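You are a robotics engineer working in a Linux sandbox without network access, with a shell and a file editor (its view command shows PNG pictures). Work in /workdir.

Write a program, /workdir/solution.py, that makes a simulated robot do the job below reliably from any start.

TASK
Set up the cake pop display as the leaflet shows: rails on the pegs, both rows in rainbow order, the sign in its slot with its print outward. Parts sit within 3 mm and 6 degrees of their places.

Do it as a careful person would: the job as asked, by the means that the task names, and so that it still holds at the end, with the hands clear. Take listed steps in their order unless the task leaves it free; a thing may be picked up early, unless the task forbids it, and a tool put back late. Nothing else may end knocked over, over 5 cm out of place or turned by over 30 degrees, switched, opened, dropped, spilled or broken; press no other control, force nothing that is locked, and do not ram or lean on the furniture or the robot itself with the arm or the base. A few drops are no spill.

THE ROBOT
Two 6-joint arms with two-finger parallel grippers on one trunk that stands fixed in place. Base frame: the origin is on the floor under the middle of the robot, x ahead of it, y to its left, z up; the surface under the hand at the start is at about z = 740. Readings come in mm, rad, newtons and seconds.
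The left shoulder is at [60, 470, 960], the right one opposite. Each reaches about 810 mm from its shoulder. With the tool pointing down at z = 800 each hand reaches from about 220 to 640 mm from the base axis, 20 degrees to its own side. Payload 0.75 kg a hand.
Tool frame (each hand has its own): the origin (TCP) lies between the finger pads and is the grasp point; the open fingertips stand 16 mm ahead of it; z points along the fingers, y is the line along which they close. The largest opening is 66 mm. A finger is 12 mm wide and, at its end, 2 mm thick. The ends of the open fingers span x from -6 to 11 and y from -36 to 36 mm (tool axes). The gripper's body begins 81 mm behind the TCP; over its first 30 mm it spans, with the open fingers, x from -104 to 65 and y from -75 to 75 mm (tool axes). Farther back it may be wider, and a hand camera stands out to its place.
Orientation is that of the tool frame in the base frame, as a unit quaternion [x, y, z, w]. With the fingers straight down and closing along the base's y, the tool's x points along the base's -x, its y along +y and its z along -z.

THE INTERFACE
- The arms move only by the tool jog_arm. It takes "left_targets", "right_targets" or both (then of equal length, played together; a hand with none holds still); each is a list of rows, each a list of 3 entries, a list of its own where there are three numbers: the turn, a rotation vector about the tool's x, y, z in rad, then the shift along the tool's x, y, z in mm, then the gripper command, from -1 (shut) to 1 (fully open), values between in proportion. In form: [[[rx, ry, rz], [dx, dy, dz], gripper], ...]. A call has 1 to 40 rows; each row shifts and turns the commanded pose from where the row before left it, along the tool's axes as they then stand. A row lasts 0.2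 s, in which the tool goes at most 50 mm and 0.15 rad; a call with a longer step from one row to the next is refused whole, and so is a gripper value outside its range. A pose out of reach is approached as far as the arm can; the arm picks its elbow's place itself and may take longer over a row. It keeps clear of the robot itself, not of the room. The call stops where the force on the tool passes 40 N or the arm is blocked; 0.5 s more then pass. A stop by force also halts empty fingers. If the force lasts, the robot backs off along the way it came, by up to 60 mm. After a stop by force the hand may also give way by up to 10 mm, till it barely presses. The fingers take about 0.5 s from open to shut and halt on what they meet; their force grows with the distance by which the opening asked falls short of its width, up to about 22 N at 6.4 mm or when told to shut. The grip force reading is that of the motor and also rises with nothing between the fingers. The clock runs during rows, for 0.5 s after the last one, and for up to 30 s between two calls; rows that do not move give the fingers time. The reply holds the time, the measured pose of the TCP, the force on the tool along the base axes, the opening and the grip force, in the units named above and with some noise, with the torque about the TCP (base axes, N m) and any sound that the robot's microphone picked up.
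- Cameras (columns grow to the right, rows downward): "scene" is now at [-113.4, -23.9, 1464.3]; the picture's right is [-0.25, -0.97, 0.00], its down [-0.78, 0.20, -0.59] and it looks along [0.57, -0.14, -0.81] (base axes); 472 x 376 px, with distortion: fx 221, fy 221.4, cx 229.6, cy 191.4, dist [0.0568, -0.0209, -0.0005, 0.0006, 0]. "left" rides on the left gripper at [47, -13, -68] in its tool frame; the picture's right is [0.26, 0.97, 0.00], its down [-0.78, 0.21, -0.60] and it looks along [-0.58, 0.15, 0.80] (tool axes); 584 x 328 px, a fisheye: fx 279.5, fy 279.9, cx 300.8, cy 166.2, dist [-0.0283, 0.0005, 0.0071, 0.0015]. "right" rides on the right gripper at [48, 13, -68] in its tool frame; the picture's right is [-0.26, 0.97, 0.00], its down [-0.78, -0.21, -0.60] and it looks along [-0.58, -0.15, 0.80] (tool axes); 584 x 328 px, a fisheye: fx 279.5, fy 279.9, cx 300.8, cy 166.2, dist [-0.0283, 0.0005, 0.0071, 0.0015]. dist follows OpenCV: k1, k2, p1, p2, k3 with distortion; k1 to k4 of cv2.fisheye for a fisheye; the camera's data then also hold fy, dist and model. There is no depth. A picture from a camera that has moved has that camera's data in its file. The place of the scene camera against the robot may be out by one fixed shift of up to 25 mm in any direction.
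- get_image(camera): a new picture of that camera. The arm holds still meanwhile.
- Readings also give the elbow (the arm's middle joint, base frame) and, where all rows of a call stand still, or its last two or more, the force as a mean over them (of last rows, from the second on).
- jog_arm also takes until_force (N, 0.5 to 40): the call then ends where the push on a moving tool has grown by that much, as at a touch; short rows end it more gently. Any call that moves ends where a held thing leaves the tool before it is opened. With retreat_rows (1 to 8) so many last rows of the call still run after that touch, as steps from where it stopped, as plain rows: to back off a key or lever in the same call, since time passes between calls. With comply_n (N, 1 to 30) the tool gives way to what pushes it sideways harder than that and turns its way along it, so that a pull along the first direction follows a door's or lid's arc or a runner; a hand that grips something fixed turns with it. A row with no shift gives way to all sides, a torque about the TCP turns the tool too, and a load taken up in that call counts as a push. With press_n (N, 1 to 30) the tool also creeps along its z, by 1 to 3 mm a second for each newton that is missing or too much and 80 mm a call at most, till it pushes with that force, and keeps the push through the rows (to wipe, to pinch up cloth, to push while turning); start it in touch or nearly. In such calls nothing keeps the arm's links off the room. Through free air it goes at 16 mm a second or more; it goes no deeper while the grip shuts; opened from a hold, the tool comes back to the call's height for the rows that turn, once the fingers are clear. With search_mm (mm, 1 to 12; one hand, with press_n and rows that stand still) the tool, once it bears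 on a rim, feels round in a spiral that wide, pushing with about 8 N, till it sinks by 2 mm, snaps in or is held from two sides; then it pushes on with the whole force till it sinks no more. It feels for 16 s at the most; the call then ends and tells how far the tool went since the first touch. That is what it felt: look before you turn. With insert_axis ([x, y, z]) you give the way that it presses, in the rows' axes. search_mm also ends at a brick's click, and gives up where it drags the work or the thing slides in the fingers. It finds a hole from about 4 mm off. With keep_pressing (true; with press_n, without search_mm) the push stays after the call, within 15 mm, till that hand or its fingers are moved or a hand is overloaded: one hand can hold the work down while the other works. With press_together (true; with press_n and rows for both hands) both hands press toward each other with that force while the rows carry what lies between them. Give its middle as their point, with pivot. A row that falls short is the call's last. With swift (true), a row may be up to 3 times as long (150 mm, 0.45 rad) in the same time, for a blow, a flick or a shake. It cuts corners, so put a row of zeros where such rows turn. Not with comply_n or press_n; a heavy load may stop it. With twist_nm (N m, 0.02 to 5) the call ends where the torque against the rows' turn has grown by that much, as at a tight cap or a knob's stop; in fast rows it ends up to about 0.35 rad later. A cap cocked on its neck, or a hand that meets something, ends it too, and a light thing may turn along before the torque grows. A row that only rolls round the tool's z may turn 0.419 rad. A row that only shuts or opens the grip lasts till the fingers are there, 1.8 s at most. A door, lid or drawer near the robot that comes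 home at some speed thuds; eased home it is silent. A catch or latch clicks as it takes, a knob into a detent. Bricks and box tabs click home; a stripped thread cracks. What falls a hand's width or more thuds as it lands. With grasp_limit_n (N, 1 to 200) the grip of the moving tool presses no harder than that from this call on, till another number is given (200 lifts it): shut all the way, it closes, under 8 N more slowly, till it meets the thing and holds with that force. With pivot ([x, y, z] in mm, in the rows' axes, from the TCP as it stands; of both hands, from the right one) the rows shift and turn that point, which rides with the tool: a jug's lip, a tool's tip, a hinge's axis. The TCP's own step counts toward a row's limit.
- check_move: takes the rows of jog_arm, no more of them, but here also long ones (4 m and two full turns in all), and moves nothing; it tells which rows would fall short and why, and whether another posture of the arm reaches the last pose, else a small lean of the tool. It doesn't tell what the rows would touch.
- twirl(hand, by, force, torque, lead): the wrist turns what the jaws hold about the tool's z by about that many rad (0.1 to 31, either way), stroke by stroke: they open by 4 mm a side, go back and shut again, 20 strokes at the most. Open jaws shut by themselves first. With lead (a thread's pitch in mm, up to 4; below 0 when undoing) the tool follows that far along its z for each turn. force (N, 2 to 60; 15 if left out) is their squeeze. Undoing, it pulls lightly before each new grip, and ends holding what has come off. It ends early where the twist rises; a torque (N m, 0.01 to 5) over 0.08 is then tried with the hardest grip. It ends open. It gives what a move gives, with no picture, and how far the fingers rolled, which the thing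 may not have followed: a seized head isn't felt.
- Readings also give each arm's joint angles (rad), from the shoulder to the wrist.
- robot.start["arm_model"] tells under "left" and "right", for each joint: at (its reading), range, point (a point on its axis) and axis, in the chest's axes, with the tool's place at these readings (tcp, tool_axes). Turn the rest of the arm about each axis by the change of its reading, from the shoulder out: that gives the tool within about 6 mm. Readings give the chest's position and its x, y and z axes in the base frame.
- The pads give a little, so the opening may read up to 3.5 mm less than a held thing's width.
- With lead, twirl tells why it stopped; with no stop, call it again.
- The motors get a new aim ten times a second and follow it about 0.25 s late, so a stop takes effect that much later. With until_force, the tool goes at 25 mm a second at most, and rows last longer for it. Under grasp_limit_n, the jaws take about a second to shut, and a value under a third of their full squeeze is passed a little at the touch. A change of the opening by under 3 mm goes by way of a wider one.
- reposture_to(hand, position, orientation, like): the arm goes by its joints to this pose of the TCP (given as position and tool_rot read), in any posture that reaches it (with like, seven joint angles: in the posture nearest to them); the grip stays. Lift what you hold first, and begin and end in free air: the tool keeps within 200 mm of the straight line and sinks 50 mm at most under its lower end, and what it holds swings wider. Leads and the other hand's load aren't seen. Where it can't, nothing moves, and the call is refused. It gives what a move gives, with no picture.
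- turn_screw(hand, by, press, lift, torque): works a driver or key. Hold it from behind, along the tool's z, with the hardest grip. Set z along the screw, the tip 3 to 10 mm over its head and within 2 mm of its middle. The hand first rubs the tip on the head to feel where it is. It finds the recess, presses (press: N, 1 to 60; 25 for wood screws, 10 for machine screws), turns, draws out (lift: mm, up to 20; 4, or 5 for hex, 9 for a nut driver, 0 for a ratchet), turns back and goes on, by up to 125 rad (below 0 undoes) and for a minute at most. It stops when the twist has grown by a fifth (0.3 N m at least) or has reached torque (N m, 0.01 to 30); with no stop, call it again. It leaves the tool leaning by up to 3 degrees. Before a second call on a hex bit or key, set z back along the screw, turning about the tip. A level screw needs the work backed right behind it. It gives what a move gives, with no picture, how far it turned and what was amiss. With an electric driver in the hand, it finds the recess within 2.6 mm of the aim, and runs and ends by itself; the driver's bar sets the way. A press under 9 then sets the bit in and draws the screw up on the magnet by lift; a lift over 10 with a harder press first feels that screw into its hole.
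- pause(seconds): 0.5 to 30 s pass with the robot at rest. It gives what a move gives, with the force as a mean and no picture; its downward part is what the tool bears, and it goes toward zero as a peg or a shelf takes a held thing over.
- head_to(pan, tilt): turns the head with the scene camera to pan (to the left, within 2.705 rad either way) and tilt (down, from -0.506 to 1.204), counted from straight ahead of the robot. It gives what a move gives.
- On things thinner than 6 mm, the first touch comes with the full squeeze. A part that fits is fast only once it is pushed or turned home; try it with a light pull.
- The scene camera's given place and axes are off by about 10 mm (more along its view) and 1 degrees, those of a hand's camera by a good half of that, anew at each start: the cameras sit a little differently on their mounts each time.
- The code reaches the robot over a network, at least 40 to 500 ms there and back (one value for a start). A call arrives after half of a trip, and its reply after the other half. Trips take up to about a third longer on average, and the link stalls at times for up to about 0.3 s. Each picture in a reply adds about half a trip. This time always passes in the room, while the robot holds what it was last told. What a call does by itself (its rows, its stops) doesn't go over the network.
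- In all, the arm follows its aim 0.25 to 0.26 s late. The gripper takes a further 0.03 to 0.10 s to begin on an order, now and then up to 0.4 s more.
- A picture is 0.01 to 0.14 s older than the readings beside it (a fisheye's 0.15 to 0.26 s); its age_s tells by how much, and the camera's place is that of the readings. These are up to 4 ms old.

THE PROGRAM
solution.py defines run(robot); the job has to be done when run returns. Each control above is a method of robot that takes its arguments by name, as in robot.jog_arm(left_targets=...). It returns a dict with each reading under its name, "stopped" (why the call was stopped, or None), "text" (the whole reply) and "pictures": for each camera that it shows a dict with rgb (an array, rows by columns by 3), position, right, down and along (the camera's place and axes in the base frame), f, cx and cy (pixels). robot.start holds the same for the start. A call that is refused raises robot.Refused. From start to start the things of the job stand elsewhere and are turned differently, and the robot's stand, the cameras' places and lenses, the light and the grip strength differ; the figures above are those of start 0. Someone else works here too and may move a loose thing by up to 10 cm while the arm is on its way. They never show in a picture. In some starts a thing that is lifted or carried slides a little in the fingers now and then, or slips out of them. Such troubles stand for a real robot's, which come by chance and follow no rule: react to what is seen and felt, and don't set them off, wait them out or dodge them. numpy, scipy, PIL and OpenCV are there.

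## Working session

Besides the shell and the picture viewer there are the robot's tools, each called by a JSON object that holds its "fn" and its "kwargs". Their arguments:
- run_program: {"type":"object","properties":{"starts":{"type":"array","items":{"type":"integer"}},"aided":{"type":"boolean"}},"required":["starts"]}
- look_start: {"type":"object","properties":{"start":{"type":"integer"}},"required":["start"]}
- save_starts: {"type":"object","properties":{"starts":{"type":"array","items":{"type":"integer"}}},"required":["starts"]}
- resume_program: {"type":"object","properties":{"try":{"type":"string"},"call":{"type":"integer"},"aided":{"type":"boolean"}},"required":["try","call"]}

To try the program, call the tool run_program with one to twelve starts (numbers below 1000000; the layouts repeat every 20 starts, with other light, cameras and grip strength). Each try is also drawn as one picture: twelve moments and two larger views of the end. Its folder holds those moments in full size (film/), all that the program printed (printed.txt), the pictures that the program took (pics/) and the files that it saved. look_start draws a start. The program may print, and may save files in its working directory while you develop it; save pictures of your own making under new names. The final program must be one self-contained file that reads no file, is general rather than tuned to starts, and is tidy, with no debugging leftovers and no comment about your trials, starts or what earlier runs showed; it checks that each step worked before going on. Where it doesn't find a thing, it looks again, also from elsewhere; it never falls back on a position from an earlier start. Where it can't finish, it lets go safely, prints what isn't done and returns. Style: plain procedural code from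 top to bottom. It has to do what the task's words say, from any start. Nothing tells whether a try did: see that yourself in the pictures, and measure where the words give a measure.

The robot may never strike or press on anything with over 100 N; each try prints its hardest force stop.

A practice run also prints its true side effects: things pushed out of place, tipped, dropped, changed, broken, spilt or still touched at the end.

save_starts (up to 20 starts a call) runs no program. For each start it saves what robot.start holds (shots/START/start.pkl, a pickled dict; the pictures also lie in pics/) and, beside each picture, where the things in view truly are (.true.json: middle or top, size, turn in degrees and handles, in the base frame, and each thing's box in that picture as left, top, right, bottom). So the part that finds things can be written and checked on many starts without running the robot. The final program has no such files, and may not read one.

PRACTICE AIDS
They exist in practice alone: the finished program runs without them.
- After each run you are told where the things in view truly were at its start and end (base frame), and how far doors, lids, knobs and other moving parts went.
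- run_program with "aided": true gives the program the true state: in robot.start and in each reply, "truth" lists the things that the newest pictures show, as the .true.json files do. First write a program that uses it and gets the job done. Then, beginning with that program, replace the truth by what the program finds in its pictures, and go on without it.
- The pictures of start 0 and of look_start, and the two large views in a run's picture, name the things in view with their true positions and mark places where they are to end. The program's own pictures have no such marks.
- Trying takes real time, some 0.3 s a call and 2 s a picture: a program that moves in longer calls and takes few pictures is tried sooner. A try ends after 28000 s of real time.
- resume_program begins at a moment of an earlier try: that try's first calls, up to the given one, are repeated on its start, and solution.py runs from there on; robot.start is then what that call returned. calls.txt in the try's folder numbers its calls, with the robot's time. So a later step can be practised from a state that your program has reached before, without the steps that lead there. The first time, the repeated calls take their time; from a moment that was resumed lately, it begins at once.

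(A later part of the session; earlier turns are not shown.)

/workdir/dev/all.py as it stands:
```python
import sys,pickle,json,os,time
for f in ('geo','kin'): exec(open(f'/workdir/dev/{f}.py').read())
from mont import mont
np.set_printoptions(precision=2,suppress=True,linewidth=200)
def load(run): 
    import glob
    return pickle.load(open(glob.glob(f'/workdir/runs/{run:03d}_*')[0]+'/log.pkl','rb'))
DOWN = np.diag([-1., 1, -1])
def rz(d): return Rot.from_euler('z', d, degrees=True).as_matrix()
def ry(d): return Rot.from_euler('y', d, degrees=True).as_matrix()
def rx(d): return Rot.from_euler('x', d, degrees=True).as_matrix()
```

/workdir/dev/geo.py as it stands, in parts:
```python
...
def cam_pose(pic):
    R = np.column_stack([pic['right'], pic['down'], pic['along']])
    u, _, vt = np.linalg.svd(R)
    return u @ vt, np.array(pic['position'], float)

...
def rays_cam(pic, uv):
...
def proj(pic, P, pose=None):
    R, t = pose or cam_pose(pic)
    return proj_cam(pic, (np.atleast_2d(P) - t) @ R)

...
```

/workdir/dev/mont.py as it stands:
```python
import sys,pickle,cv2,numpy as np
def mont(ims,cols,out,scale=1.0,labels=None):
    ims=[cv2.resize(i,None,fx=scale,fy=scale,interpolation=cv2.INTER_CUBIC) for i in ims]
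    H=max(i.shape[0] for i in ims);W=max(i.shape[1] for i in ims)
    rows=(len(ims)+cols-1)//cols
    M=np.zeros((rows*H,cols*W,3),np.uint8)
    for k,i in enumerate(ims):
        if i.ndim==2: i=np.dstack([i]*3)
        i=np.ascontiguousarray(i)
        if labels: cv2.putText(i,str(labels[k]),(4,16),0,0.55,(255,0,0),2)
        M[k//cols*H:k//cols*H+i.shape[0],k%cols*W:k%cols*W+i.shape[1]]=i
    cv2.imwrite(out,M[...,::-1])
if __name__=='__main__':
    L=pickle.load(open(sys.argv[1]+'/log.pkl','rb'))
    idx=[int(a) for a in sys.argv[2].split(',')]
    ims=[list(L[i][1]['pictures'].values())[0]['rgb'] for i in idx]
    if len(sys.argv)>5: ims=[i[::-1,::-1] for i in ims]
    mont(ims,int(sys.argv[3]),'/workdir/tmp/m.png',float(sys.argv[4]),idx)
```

```bash
cd /workdir/dev; cat >> all.py <<'E'
def load(run,s=None):
    import glob
    return pickle.load(open(glob.glob(f'/workdir/runs/{run:03d}_*'+('' if s is None else f'start{s}'))[0]+'/log.pkl','rb'))
def pic_of(e): return list(e[1]['pictures'].values())[0]
E
python3 - <<'E'
from all import *
L=load(5,5)
last=None
names={}
for i,(tag,r) in enumerate(L):
    for x in r.get('truth',[]):
        names[x['name']]=x
        if 'stand' in x['name'] and x['centre']!=last:
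            last=x['centre']; print(i,tag[:2],r.get('t'),x['centre'],x['yaw'],r.get('left_position'),r.get('right_position'))
for s in (1,7,9):
  for tag,r in load(5,s):
    for x in r.get('truth',[]): names[x['name']]=x
for n,x in names.items():
    if 'pop' not in n: print(x)
print([(i,t[1]) for i,(t,r) in enumerate(L) if t[0]=='pic'])
E
python3 mont.py /workdir/runs/005_start1 3,5,7,10 2 1.6 r
```

```text
0 st 0.0 [489.0, -30.0, 794.0] -90.0 [278.3, 75.5, 1050.4] [314.2, -160.8, 1092.9]
20 ('go', 'left') 32.3 [466.0, 10.0, 794.0] -91.0 [498.6, 111.7, 888.9] [249.0, -420.7, 1048.1]
24 ('go', 'left') 35.5 [466.0, 10.0, 795.0] -91.0 [399.2, 72.9, 947.8] [248.8, -420.7, 1048.0]
{'name': 'stepped display stand', 'centre': [489.0, -30.0, 794.0], 'size': [310.0, 144.0, 92.0], 'yaw': -90.0, 'tilt': 0, 'foot_top_z': [748.0, 840.0]}
{'name': 'wooden rail', 'centre': [295.0, -30.0, 761.0], 'size': [310.0, 28.0, 25.0], 'yaw': -90.0, 'tilt': 0, 'foot_top_z': [748.0, 773.0]}
{'name': 'name sign', 'centre': [311.0, -302.0, 774.0], 'size': [110.0, 6.0, 42.0], 'yaw': -90.0, 'tilt': 0, 'foot_top_z': [753.0, 795.0]}
{'name': 'pink backdrop board', 'centre': [421.0, -30.0, 744.0], 'size': [740.0, 320.0, 8.0], 'yaw': -90.0, 'tilt': 0, 'foot_top_z': [740.0, 749.0]}
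{'name': 'sign rest', 'centre': [311.0, -302.0, 756.0], 'size': [132.0, 44.0, 16.0], 'yaw': -90.0, 'tilt': 0, 'foot_top_z': [748.0, 764.0]}
[(3, 'left'), (5, 'left'), (7, 'left'), (8, 'right'), (10, 'left'), (13, 'scene'), (15, 'left'), (17, 'left'), (19, 'left'), (21, 'left'), (23, 'left'), (25, 'left'), (28, 'right'), (30, 'right'), (32, 'right'), (34, 'right'), (36, 'right'), (38, 'right'), (40, 'right')]
```

View /workdir/tmp/m.png

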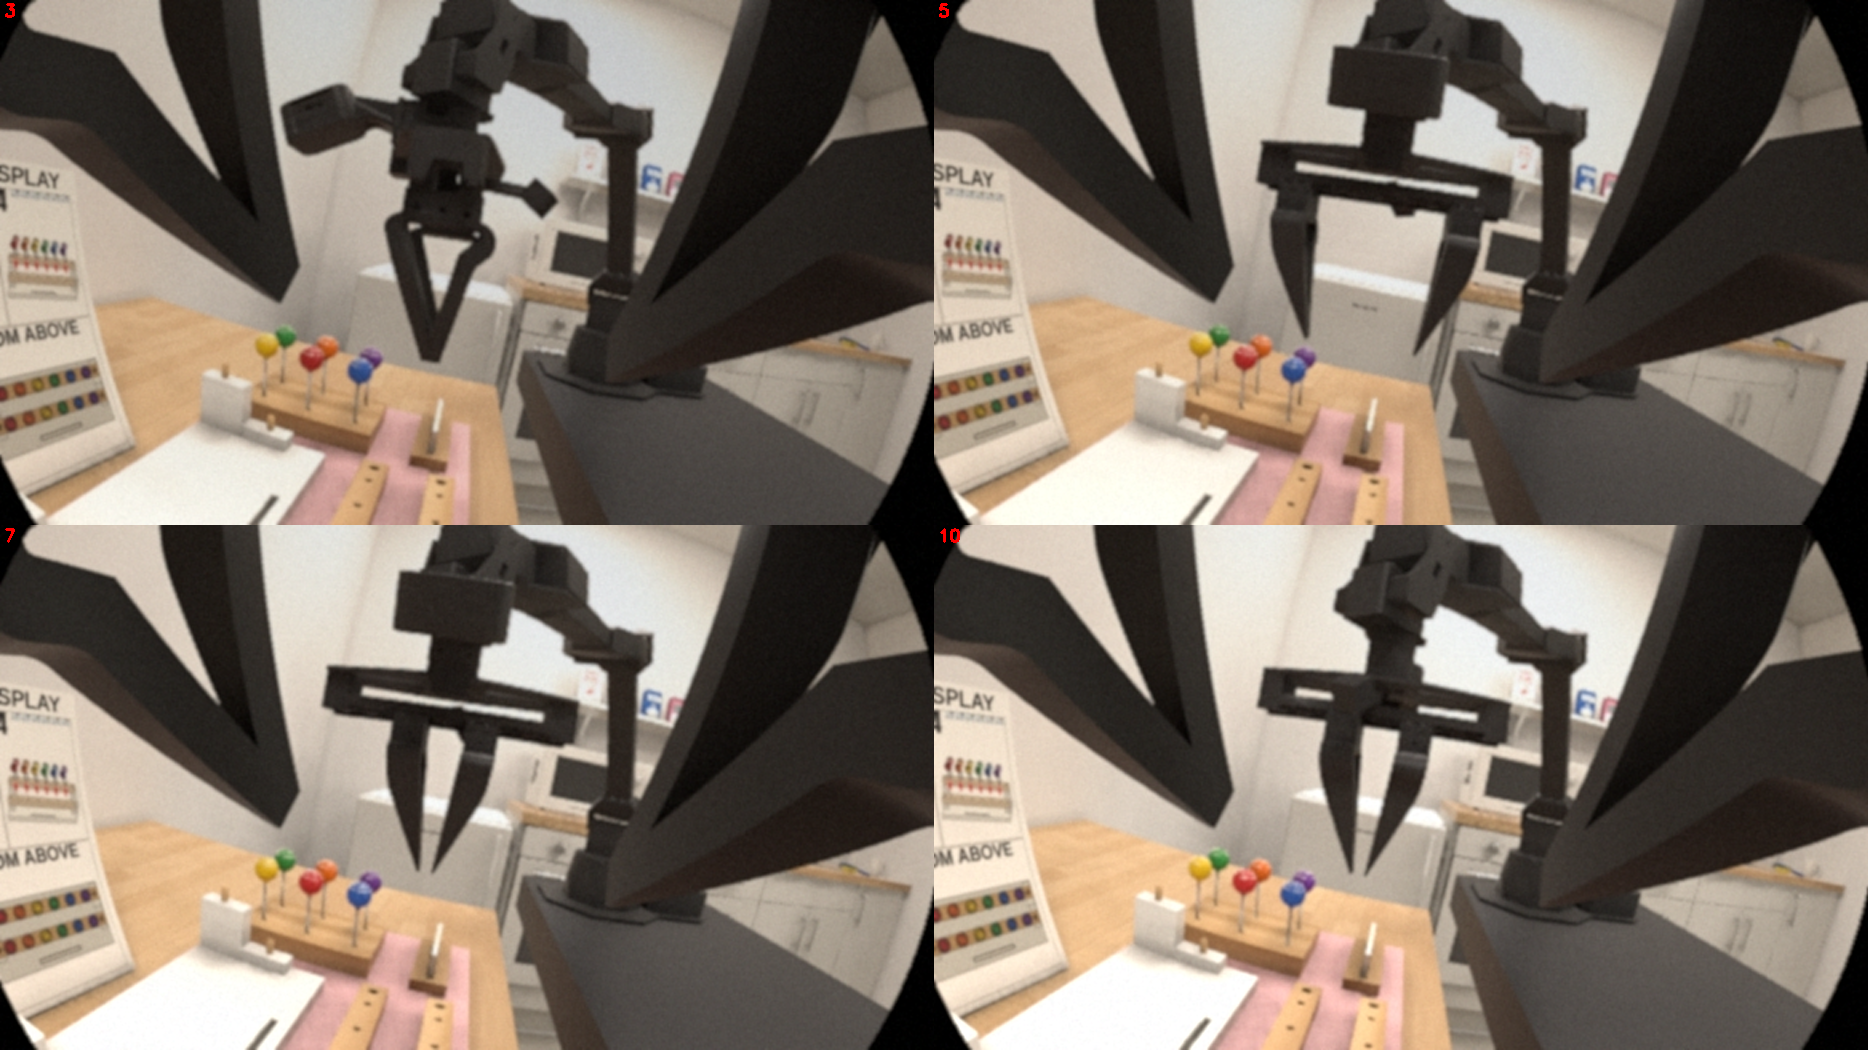

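```bash
cd /workdir/dev; cat >> all.py <<'E'
def rectify(pic,o,u,v,ur,vr,s=3,pose=None,grid=0):
    a=np.arange(ur[0],ur[1],1/s);b=np.arange(vr[0],vr[1],1/s)
    A,B=np.meshgrid(a,b)
    P=np.array(o)+A.reshape(-1,1)*np.array(u)+B.reshape(-1,1)*np.array(v)
    uv=proj(pic,P,pose).astype(np.float32).reshape(*A.shape,2)
    im=cv2.remap(pic['rgb'],uv[...,0],uv[...,1],cv2.INTER_CUBIC)
    if grid:
        ov=im.copy()
        for x in range(int(np.ceil(ur[0]/grid))*grid,int(ur[1]),grid):
            X=int((x-ur[0])*s);cv2.line(ov,(X,0),(X,im.shape[0]),(0,255,255),1);cv2.putText(im,str(x),(X+1,im.shape[0]-4),0,0.38,(255,0,0),1)
        for y in range(int(np.ceil(vr[0]/grid))*grid,int(vr[1]),grid):
            Y=int((y-vr[0])*s);cv2.line(ov,(0,Y),(im.shape[1],Y),(0,255,255),1);cv2.putText(im,str(y),(1,Y-2),0,0.38,(255,0,0),1)
        im=cv2.addWeighted(im,0.75,ov,0.25,0)
    return im
E
python3 - <<'E'
from all import *
L=load(5,1)
ims=[]
for i,ax,off in [(3,0,35),(7,1,0)]:
    p=pic_of(L[i]); r=L[i-1][1]
    R=Rot.from_quat(r['right_tool_rot']).as_matrix(); t=np.array(r['right_position'])+[0,off,0]
    ims.append(rectify(p,t,R[:,ax],R[:,2],(-120,100),(-160,50),3.5,grid=20))
    print(r['right_finger_gap'])
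mont(ims,2,'../tmp/m1.png')
E
python3 mont.py /workdir/runs/005_start1 15,17,19,21,23,25,28,30,32,34,36,38 3 1.05 r
```

```text
66.0
7.3
```

View /workdir/tmp/m1.png

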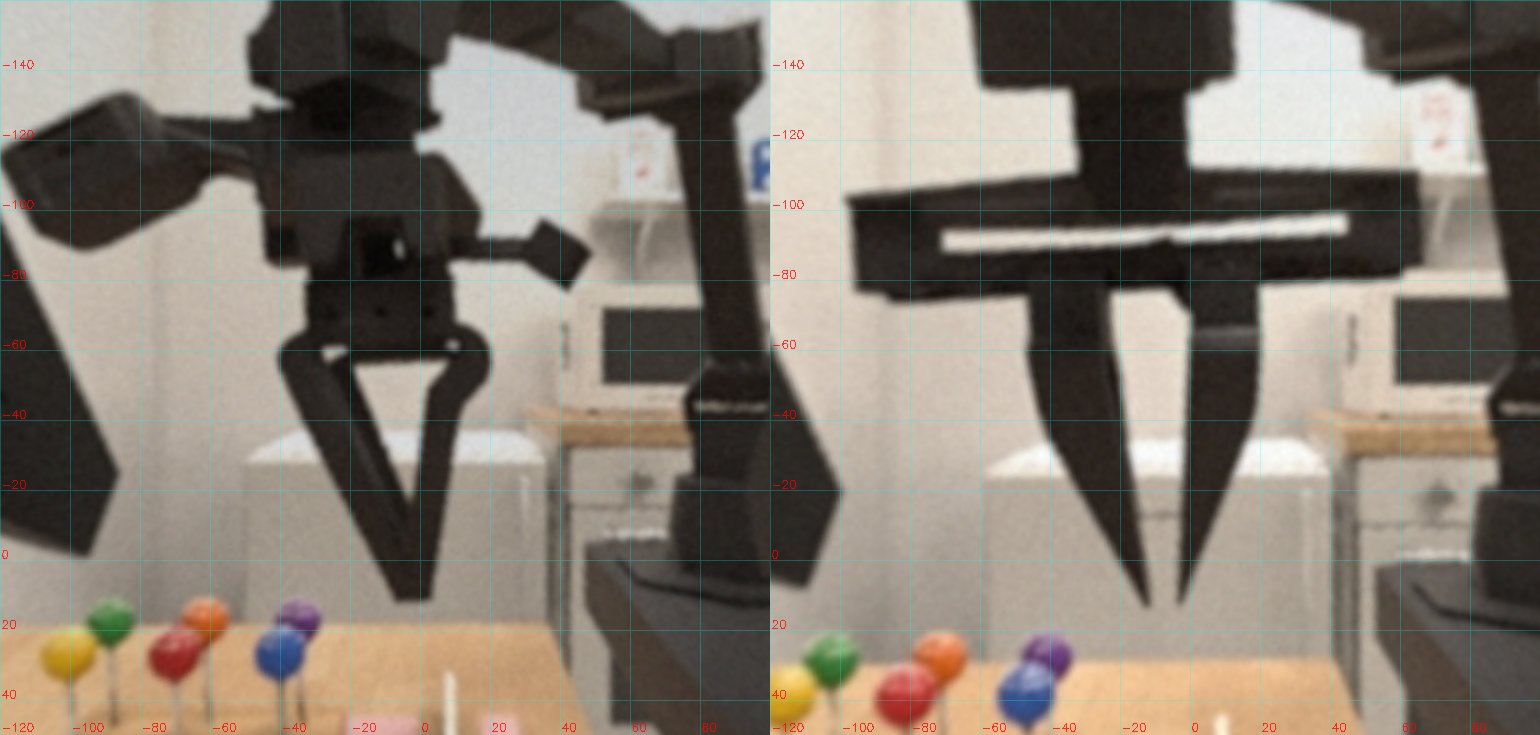

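View /workdir/tmp/m.png

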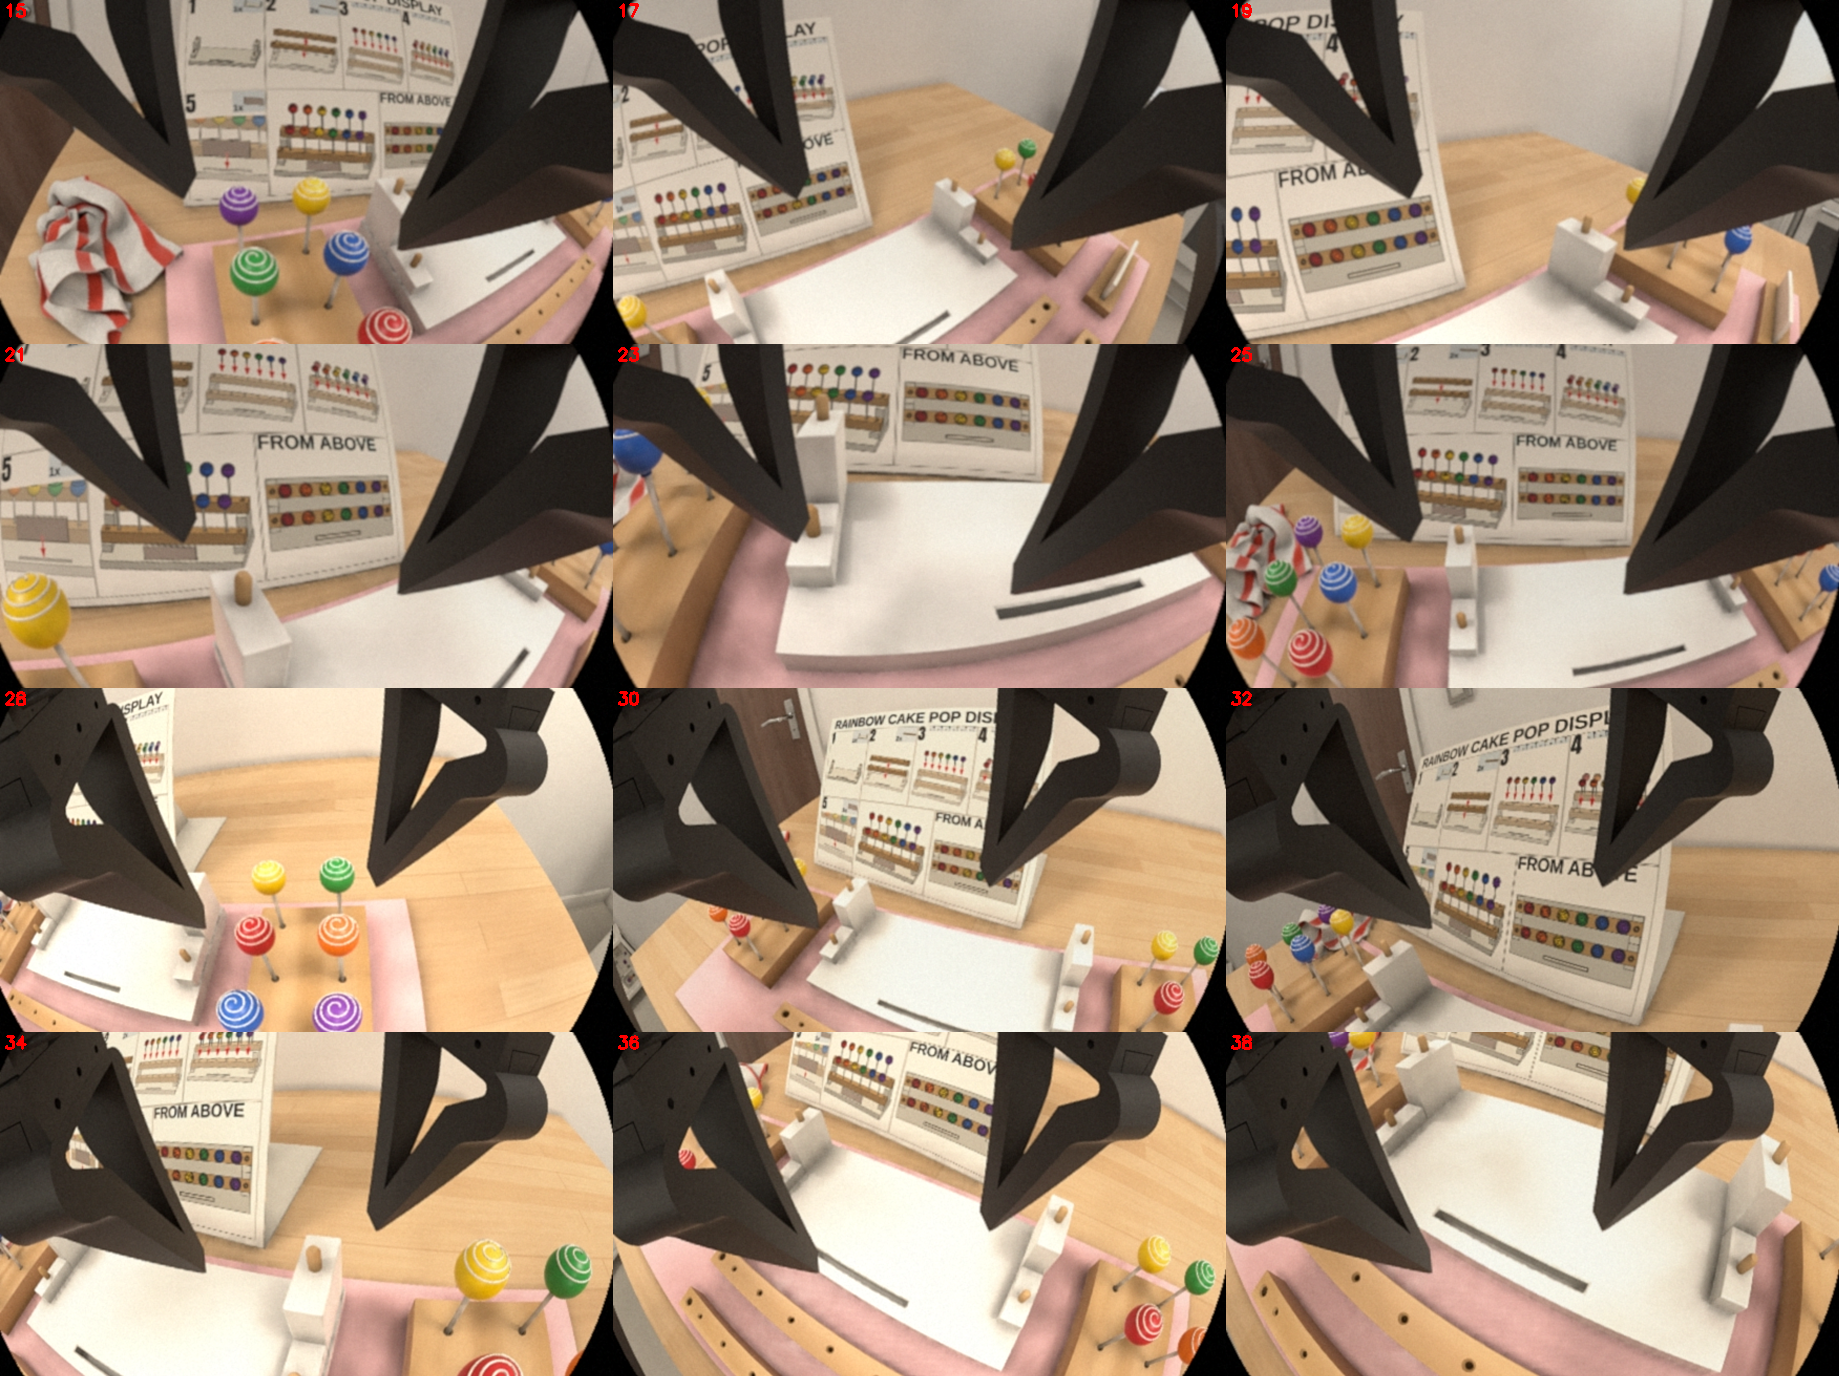

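```bash
cd /workdir/dev; python3 - <<'E'
from all import *
ims=[];lab=[]
for s in range(20):
    d=pickle.load(open(f'/workdir/shots/{s}/start.pkl','rb'))
    o=f'{s:2d} '
    for h in ('left','right'):
        p=d['pictures'][h]
        R=Rot.from_quat(d[h+'_tool_rot']).as_matrix(); t=np.array(d[h+'_position'])
        Rc,tc=cam_pose(p)
        top=rays_cam(p,[[p['cx'],0]])[0]@Rc.T@R
        o+=f"{p['rgb'].shape[:2]} {p['model'][:4]} f{p['f']:.0f} {((tc-t)@R).round()} {(Rc[:,2]@R).round(2)} edge {np.degrees(np.arctan2(-top[0],top[2])):4.1f} | "
    p=d['pictures']['scene']
    print(o,p['rgb'].shape[:2],p['f'],p['position'].round())
E
```

```text
 0 (328, 584) fish f280 [ 47. -13. -67.] [-0.58  0.15  0.8 ] edge  2.2 | (328, 584) fish f280 [ 47.  15. -68.] [-0.58 -0.15  0.8 ] edge  2.2 |  (376, 472) 221.0 [-113.  -24. 1464.]
 1 (328, 584) fish f280 [ 47. -12. -67.] [-0.58  0.15  0.8 ] edge  2.2 | (328, 584) fish f280 [ 47.  13. -66.] [-0.58 -0.15  0.8 ] edge  2.2 |  (376, 472) 233.9 [-104.   -5. 1472.]
 2 (328, 584) fish f280 [ 47. -13. -67.] [-0.58  0.15  0.8 ] edge  2.3 | (328, 584) fish f280 [ 48.  14. -68.] [-0.58 -0.15  0.8 ] edge  2.2 |  (376, 472) 195.5 [-110.  -11. 1465.]
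 3 (328, 584) fish f280 [ 45. -12. -66.] [-0.58  0.15  0.8 ] edge  2.2 | (328, 584) fish f280 [ 49.  14. -68.] [-0.58 -0.15  0.8 ] edge  2.3 |  (376, 472) 224.1 [-109.  -20. 1469.]
 4 (328, 584) fish f280 [ 48. -13. -67.] [-0.58  0.15  0.8 ] edge  2.2 | (328, 584) fish f280 [ 46.  13. -68.] [-0.58 -0.16  0.8 ] edge  2.3 |  (376, 472) 188.3 [-101.   -7. 1476.]
 5 (328, 584) fish f280 [ 47. -12. -67.] [-0.58  0.15  0.8 ] edge  2.2 | (328, 584) fish f280 [ 49.  13. -68.] [-0.58 -0.15  0.8 ] edge  2.3 |  (376, 472) 192.5 [-118.  -25. 1460.]
 6 (328, 584) fish f280 [ 47. -13. -68.] [-0.58  0.15  0.8 ] edge  2.2 | (328, 584) fish f280 [ 52.  15. -65.] [-0.58 -0.15  0.8 ] edge  2.1 |  (376, 472) 185.0 [-119.   -5. 1456.]
 7 (328, 584) fish f280 [ 47. -13. -67.] [-0.58  0.15  0.8 ] edge  2.1 | (328, 584) fish f280 [ 49.  14. -68.] [-0.58 -0.15  0.8 ] edge  2.1 |  (376, 472) 212.4 [-102.  -10. 1475.]
 8 (328, 584) fish f280 [ 48. -13. -67.] [-0.58  0.15  0.8 ] edge  2.2 | (328, 584) fish f280 [ 46.  12. -68.] [-0.58 -0.15  0.8 ] edge  2.2 |  (376, 472) 199.4 [-126.  -17. 1452.]
 9 (328, 584) fish f280 [ 47. -12. -68.] [-0.57  0.15  0.8 ] edge  2.1 | (328, 584) fish f280 [ 49.  13. -68.] [-0.58 -0.15  0.8 ] edge  2.1 |  (376, 472) 185.3 [-103.  -18. 1475.]
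10 (328, 584) fish f280 [ 47. -13. -67.] [-0.58  0.15  0.8 ] edge  2.2 | (328, 584) fish f280 [ 49.  13. -68.] [-0.58 -0.15  0.8 ] edge  2.2 |  (376, 472) 185.5 [ -96.  -20. 1486.]
11 (328, 584) fish f280 [ 47. -13. -68.] [-0.58  0.15  0.8 ] edge  2.1 | (328, 584) fish f280 [ 48.  14. -68.] [-0.58 -0.15  0.8 ] edge  2.1 |  (376, 472) 219.9 [-112.    1. 1463.]
12 (328, 584) fish f280 [ 47. -13. -68.] [-0.58  0.15  0.8 ] edge  2.1 | (328, 584) fish f280 [ 47.  14. -68.] [-0.58 -0.15  0.8 ] edge  2.2 |  (376, 472) 184.0 [-113.   -3. 1462.]
13 (328, 584) fish f280 [ 47. -13. -68.] [-0.58  0.15  0.8 ] edge  2.3 | (328, 584) fish f280 [ 46.  14. -68.] [-0.58 -0.15  0.8 ] edge  2.2 |  (376, 472) 201.8 [-124.    5. 1452.]
14 (328, 584) fish f280 [ 47. -13. -68.] [-0.58  0.15  0.8 ] edge  2.1 | (328, 584) fish f280 [ 46.  14. -68.] [-0.58 -0.16  0.8 ] edge  2.2 |  (376, 472) 221.9 [-102.    7. 1475.]
15 (328, 584) fish f280 [ 47. -14. -68.] [-0.58  0.15  0.8 ] edge  2.2 | (328, 584) fish f280 [ 47.  14. -69.] [-0.58 -0.15  0.8 ] edge  2.1 |  (376, 472) 229.5 [ -97.    6. 1482.]
16 (328, 584) fish f280 [ 48. -13. -68.] [-0.58  0.15  0.8 ] edge  2.3 | (328, 584) fish f280 [ 47.  11. -68.] [-0.58 -0.16  0.8 ] edge  2.2 |  (376, 472) 186.4 [-128.  -23. 1451.]
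17 (328, 584) fish f280 [ 48. -12. -67.] [-0.58  0.15  0.8 ] edge  2.2 | (328, 584) fish f280 [ 47.  11. -68.] [-0.58 -0.15  0.8 ] edge  2.1 |  (376, 472) 213.8 [ -96.    9. 1483.]
18 (328, 584) fish f280 [ 47. -13. -67.] [-0.58  0.15  0.8 ] edge  2.1 | (328, 584) fish f280 [ 46.  13. -68.] [-0.58 -0.15  0.8 ] edge  2.1 |  (376, 472) 222.9 [-117.    7. 1458.]
19 (328, 584) fish f280 [ 47. -12. -68.] [-0.58  0.15  0.8 ] edge  2.1 | (328, 584) fish f280 [ 49.  13. -68.] [-0.58 -0.15  0.8 ] edge  2.2 |  (376, 472) 228.3 [-107.  -17. 1470.]
```

```bash
cd /workdir/dev; python3 - <<'E'
from all import *
ims=[];lab=[]
for s in range(12):
    d=pickle.load(open(f'/workdir/shots/{s}/start.pkl','rb'))
    for h in ('left','right'):
        ims.append(d['pictures'][h]['rgb'][::-1,::-1]);lab.append(f'{s}{h[0]}')
mont(ims,4,'../tmp/m.png',0.68,lab)
E
```

```text
(no output)
```

View /workdir/tmp/m.png

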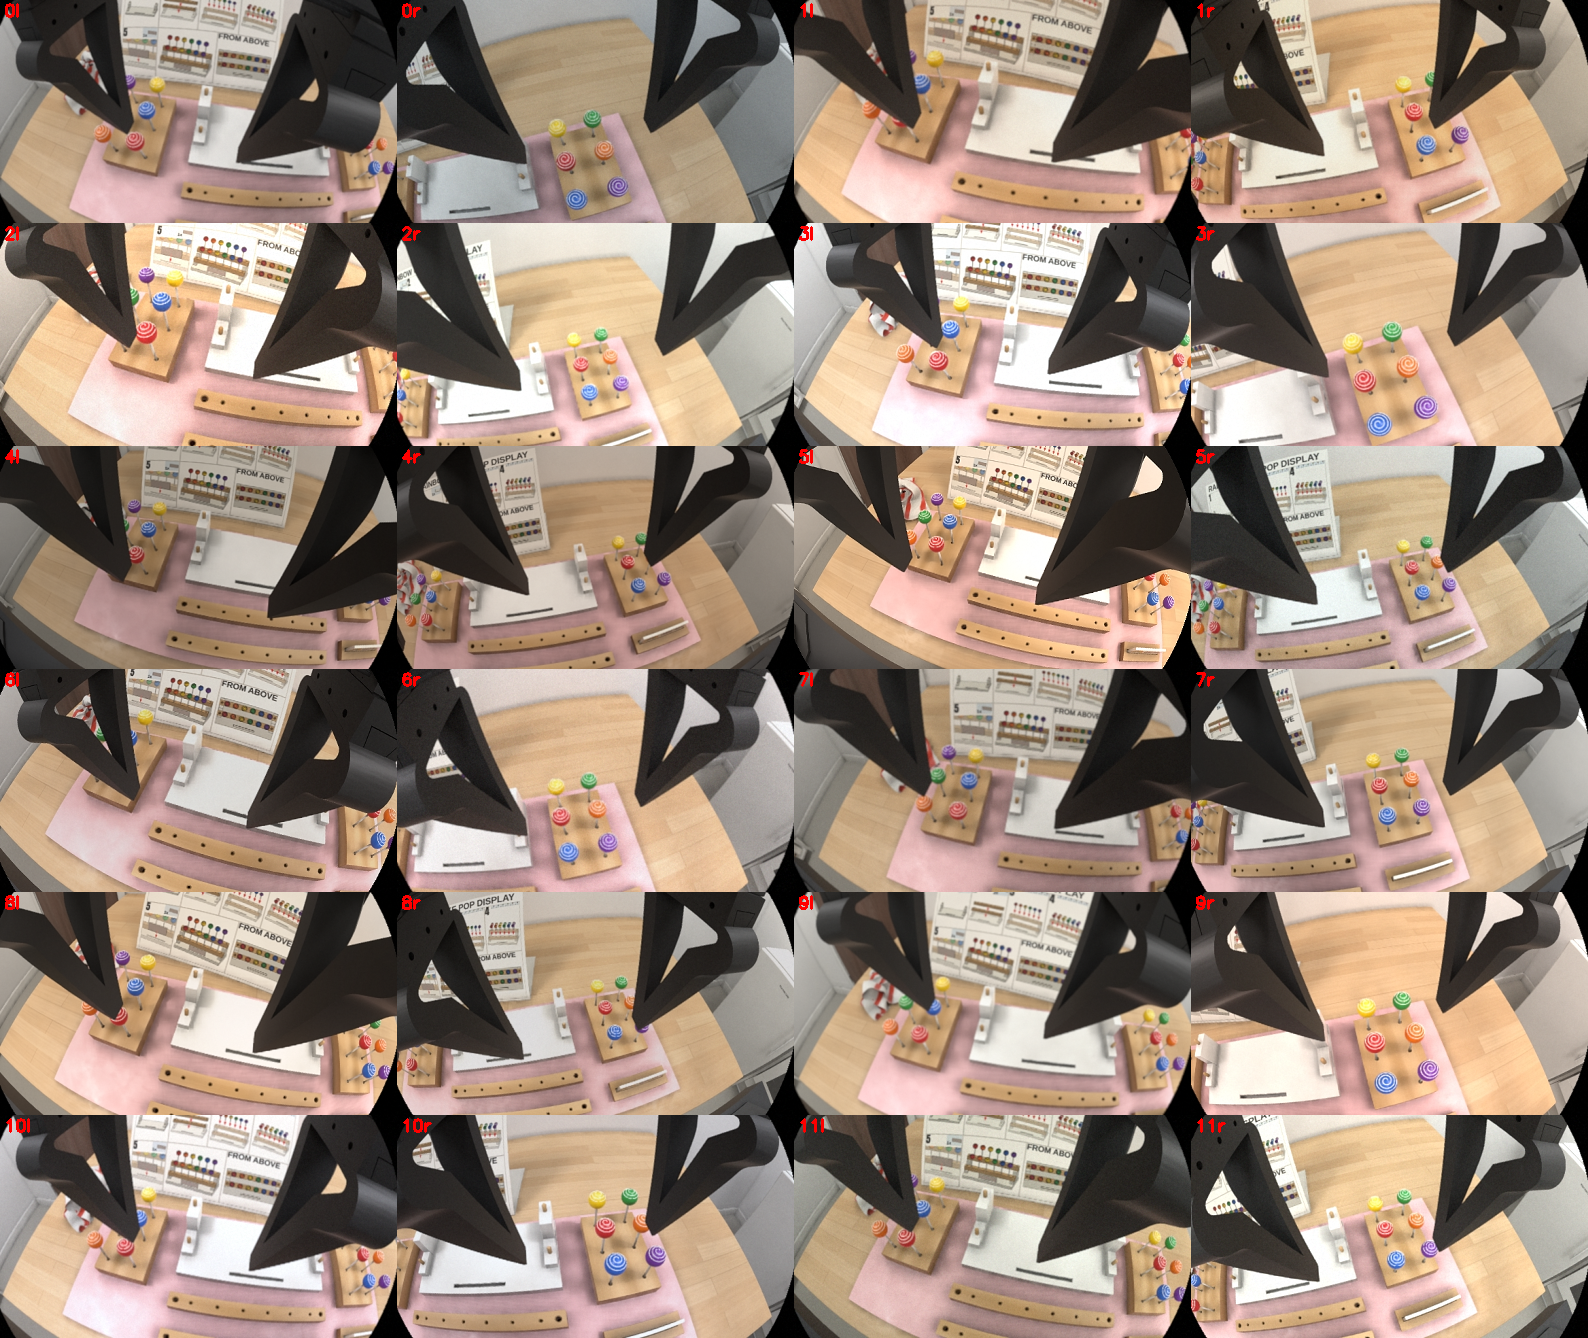

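```bash
cd /workdir/dev; python3 mont.py /workdir/runs/005_start7 36,25 1 2.5
```

```text
(no output)
```

View /workdir/tmp/m.png

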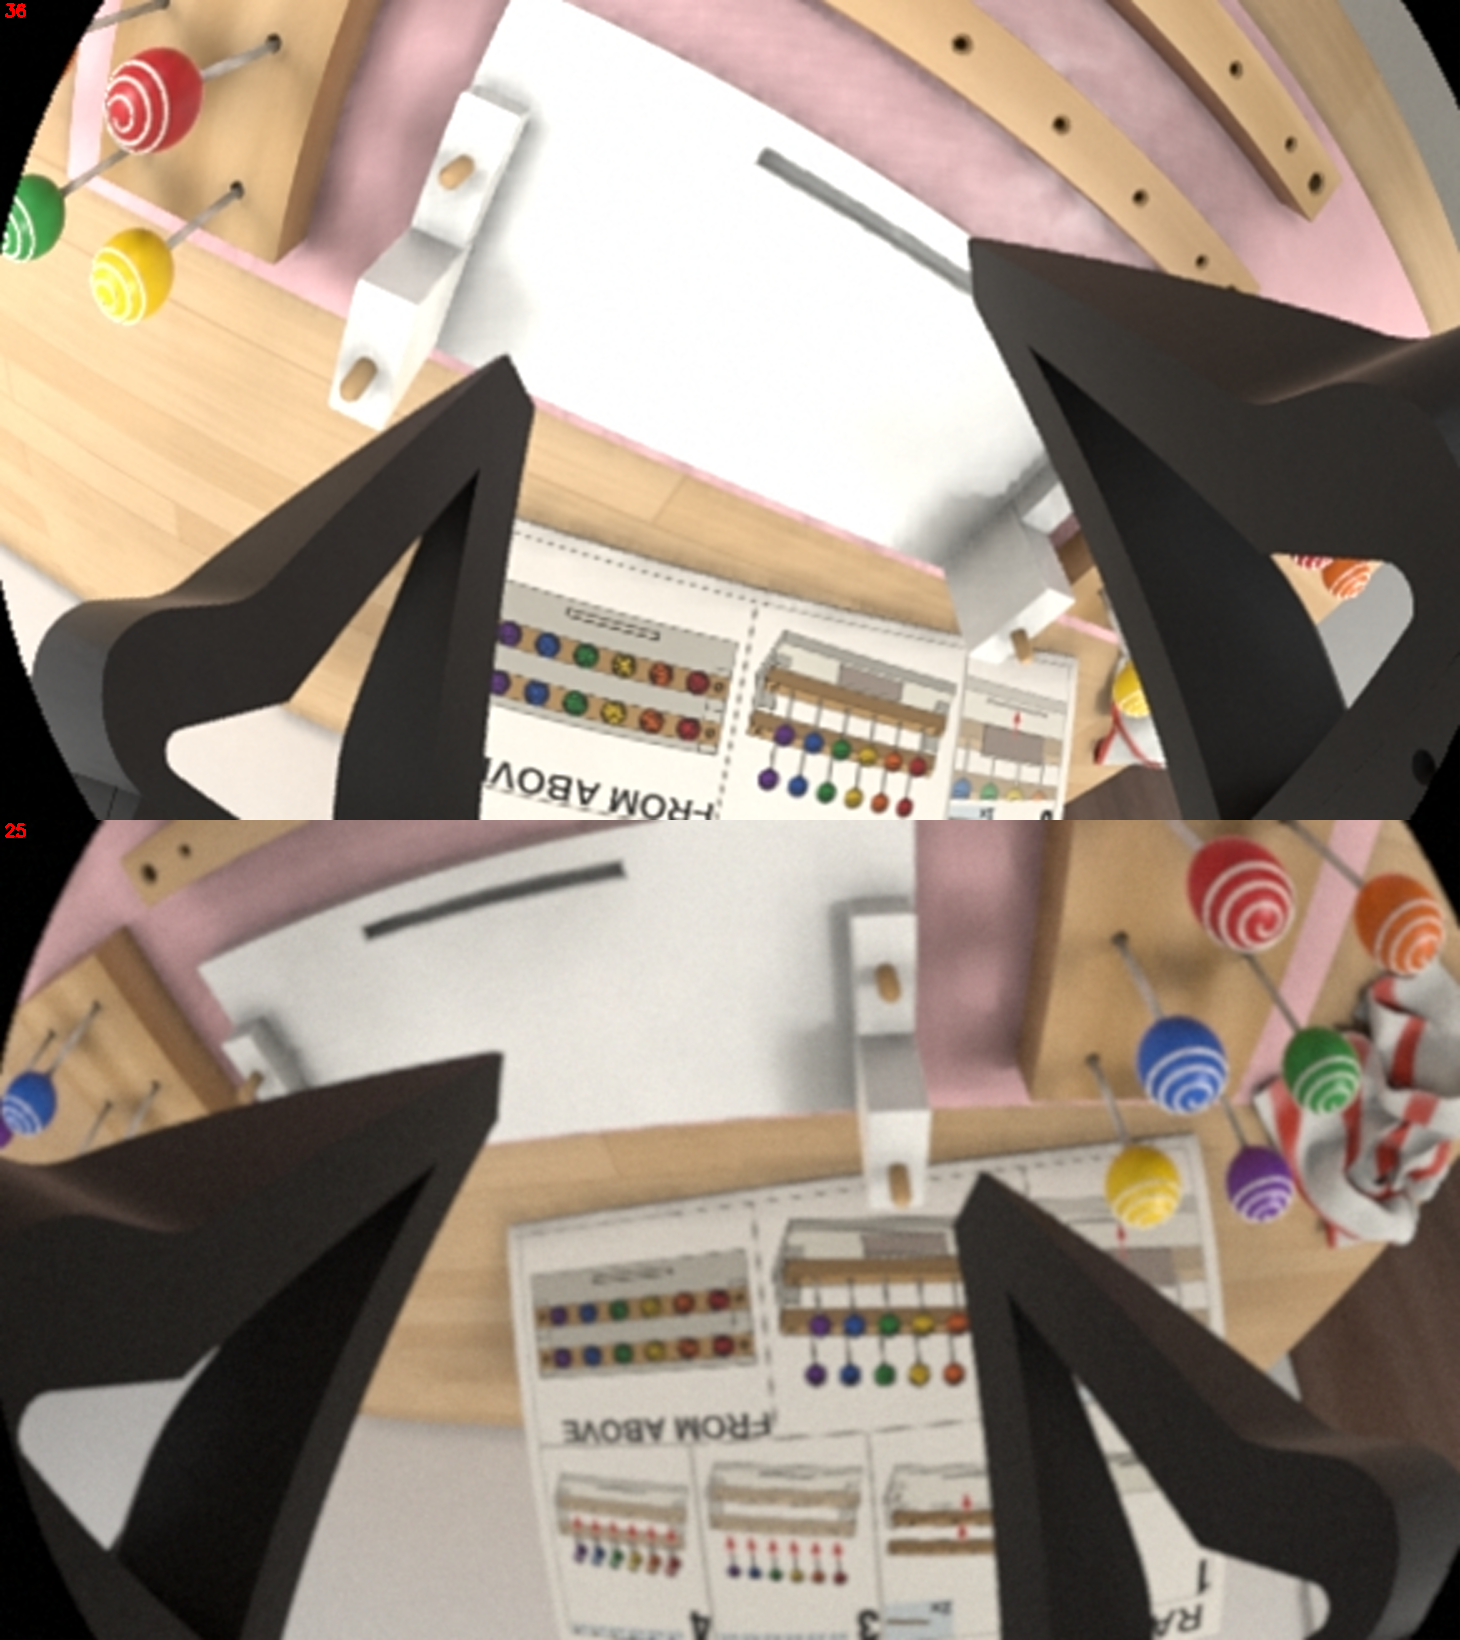

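```bash
cd /workdir/dev; python3 - <<'E'
from all import *
from scipy.optimize import least_squares
L=load(5,7)
pics=[pic_of(L[36]),pic_of(L[25])]
names='hb hl hh x0 x1 x2 yi yo xp1 xp2 yp xs ls pitch hk bx by'.split()
v0=np.array([16,30,78,-30,20,72,131,153,-12,52,141,-56,56,45,30,86,56.])
def pts(v):
    d=dict(zip(names,v)); globals().update(d)
    S=lambda x,y,z:[489+x,-30+y,748+z]
    A=[((468,90),S(x0,-yo,hl)),((522,115),S(x0,-yi,hl)),((410,228),S(x1,-yo,hl)),((463,250),S(x1,-yi,hl)),((363,278),S(x1,-yo,hh)),((420,305),S(x1,-yi,hh)),((328,405),S(x2,-yo,hh)),((378,430),S(x2,-yi,hh)),
    ((464,165),S(xp1,-yp,hl)),((365,368),S(xp2,-yp,hh)),((351,390),S(xp2,-yp,91)),((1018,636),S(xp2,yp,hh)),((1024,655),S(xp2,yp,91)),((761,156),S(xs,-ls,hb)),((1074,602),S(x1,yo,hh)),((1053,587),S(x1,yi,hh)),
    ((962,43),[363,-30-.5*pitch,772]),((1061,124),[363,-30+.5*pitch,772]),((1140,197),[363,-30+1.5*pitch,772]),((1202,261),[363,-30+2.5*pitch,772]),((1236,69),[295,-30+1.5*pitch,772]),((1291,144),[295,-30+2.5*pitch,772]),((1316,183),[295,-30+yp,772]),((1313,220),[309,125,773]),((1341,180),[281,125,773]),
    ((274,43),[468,-260,748+hk]),((237,189),[528,-260,748+hk]),((154,101),[468,-260,843]),((132,276),[528,-261,843]),((275,262),[468+bx,-290+by,748+hk])]
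    B=[((853,915),S(x0,yi,hl)),((915,914),S(x0,yo,hl)),((860,1036),S(x1,yi,hl)),((916,1035),S(x1,yo,hl)),((865,1107),S(x1,yi,hh)),((930,1106),S(x1,yo,hh)),((870,1207),S(x2,yi,hh)),((924,1207),S(x2,yo,hh)),
    ((886,975),S(xp1,yp,hl)),((898,1174),S(xp2,yp,hh)),((901,1196),S(xp2,yp,91)),((364,934),S(xs,-ls,hb)),((623,869),S(xs,ls,hb)),((198,967),S(-72,-155,hb)),((149,873),[363,-30-yp,772]),((185,850),[363,-30-2.5*pitch,772]),((145,905),[377,-185,773]),
    ((1120,939),[468,200,748+hk]),((1093,1060),[528,200,748+hk]),((1182,1064),[468,200,843]),((1240,894),[408,200,843]),((1321,1070),[468,260,843]),((98,1005),[408,-260,748+hk]),((158,1085),[468,-260,748+hk]),((88,953),[468-bx,-290+by,748+hk]),((122,926),[468-bx,-290+by,748]),((222,1045),S(x0,-yo,hl))]
    B=[((u,v-820),P) for (u,v),P in B]
    return A,B
def res(x):
    o=[]
    for k,Q in enumerate(pts(x[12:])):
        R,t=cam_pose(pics[k]); d=x[6*k:6*k+6]
        uv=(np.array([q[0] for q in Q])+.5)/2.5-.5
        o.append((proj(pics[k],np.array([q[1] for q in Q]),(Rot.from_rotvec(d[:3]).as_matrix()@R,t+d[3:]))-uv).ravel())
    return np.concatenate(o)
s=least_squares(res,np.r_[np.zeros(12),v0],loss='soft_l1',f_scale=.5)
print(np.degrees(s.x[:3]),s.x[3:6],np.degrees(s.x[6:9]),s.x[9:12]);print(dict(zip(names,s.x[12:].round(1).tolist())),s.fun.std(),abs(s.fun).max())
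for k,pp in enumerate([[(1000,80),(310,130),(700,30),(700,300),(410,265),(1000,580),(300,480),(860,210),(962,43),(185,100),(160,260),(50,205),(455,172),(235,60)],[(1100,880),(1045,900),(980,900),(700,1000),(890,1070),(400,1250),(500,897),(1180,1035),(1240,855),(1315,1040),(1385,895),(1255,1160),(1140,1160),(888,985),(1140,980)]]):
    print([pics[k]['rgb'][int((v-820*k)/2.5),int(u/2.5)].tolist() for u,v in pp])
E
```

```text
[1.69 0.72 1.23] [-1.36 -2.35 -1.42] [ 2.47 -0.93 -1.58] [ 2.7   7.51 -4.47]
{'hb': 18.9, 'hl': 38.0, 'hh': 78.8, 'x0': -36.7, 'x1': 15.3, 'x2': 68.2, 'yi': 130.9, 'yo': 151.6, 'xp1': -12.6, 'xp2': 46.0, 'yp': 141.8, 'xs': -55.5, 'ls': 55.3, 'pitch': 46.1, 'hk': 28.9, 'bx': 84.9, 'by': 49.2} 1.0192286505781578 3.6182885575475225
[[226, 188, 145], [150, 111, 78], [236, 191, 193], [255, 255, 255], [210, 204, 196], [181, 177, 168], [254, 217, 171], [159, 159, 156], [34, 18, 1], [166, 62, 61], [216, 174, 40], [63, 134, 62], [214, 175, 130], [187, 173, 159]]
[[184, 147, 105], [103, 75, 54], [167, 129, 129], [231, 227, 220], [161, 155, 149], [43, 41, 38], [76, 74, 72], [44, 69, 128], [135, 37, 37], [43, 83, 35], [147, 65, 24], [82, 40, 87], [154, 119, 15], [153, 120, 82], [151, 132, 119]]
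```

```bash
cd /workdir/dev; cat > t_tips.py <<'E'
from all import *
from scipy.optimize import least_squares
def tool_cam(d,h):
    p=d['pictures'][h]
    R=Rot.from_quat(d[h+'_tool_rot']).as_matrix(); t=np.array(d[h+'_position'])
    Rc,tc=cam_pose(p)
    return R.T@Rc,(tc-t)@R
def tips(rgb,pred):
    v=cv2.GaussianBlur(rgb,(0,0),0.7).max(2)
    m=cv2.morphologyEx((v<90).astype(np.uint8),cv2.MORPH_OPEN,cv2.getStructuringElement(cv2.MORPH_ELLIPSE,(9,9)))
    m=cv2.dilate(m,np.ones((5,5),np.uint8))&(v<100)
    ys,xs=np.nonzero(m); P=np.c_[xs,ys]
    out=[]
    for k in range(2):
        sel=P[np.linalg.norm(P-pred[k],axis=1)<60]
        d=np.array([np.sign(pred[1-k][0]-pred[k][0])*.6,-1])
        out.append(sel[np.argmax(sel@d)])
    return np.array(out,float)
ims=[]
for h in ('left','right'):
  T=[]
  for s in range(20):
    d=pickle.load(open(f'/workdir/shots/{s}/start.pkl','rb'));p=d['pictures'][h]
    R,t=tool_cam(d,h)
    X=np.array([[9,33.5,16],[9,-33.5,16]])
    uv=tips(p['rgb'],proj(p,X,(R,t)))
    f=lambda x:np.r_[(proj(p,X,(Rot.from_rotvec(x[:3]).as_matrix()@R,t+x[3:]))-uv).ravel(),x[:3]/.012,x[3:]/10]
    r=least_squares(f,np.zeros(6))
    T.append(np.r_[np.degrees(r.x[:3])@R,r.x[3:]@R,r.x[3:]])
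    for u in uv.astype(int):
        im=p['rgb'][u[1]-20:u[1]+30,u[0]-25:u[0]+25].copy();im[20,25]=(0,255,0);ims.append(im)
  T=np.array(T);print(h,T.mean(0),T.std(0));print(T[:,5])
mont(ims,16,'../tmp/m.png',2)
E
python3 t_tips.py
```

```text
left [ 0.03  0.05 -0.21  0.31 -1.15 -0.49  1.25 -0.01  0.3 ] [0.05 0.09 0.35 4.36 3.01 8.96 5.66 4.77 7.32]
[-13.63   8.72  -2.55 -17.73  13.89   4.86 -11.96   3.03   8.71  -9.48  -8.7   -0.08   7.81  11.25   7.8   -3.36  -6.     2.04  -9.5    5.18]
right [ 0.04 -0.08  0.3  -1.32 -0.7  -1.2   1.57 -0.95 -0.55] [0.03 0.08 0.25 2.68 4.54 6.82 4.03 3.07 6.97]
[ -0.73 -14.74  12.4    1.32  -4.69   4.11  -8.63   0.57  -9.89  -5.77   0.22  -3.46   0.69   5.7   -4.41   1.94  13.8   -0.95  -8.49  -3.01]
```

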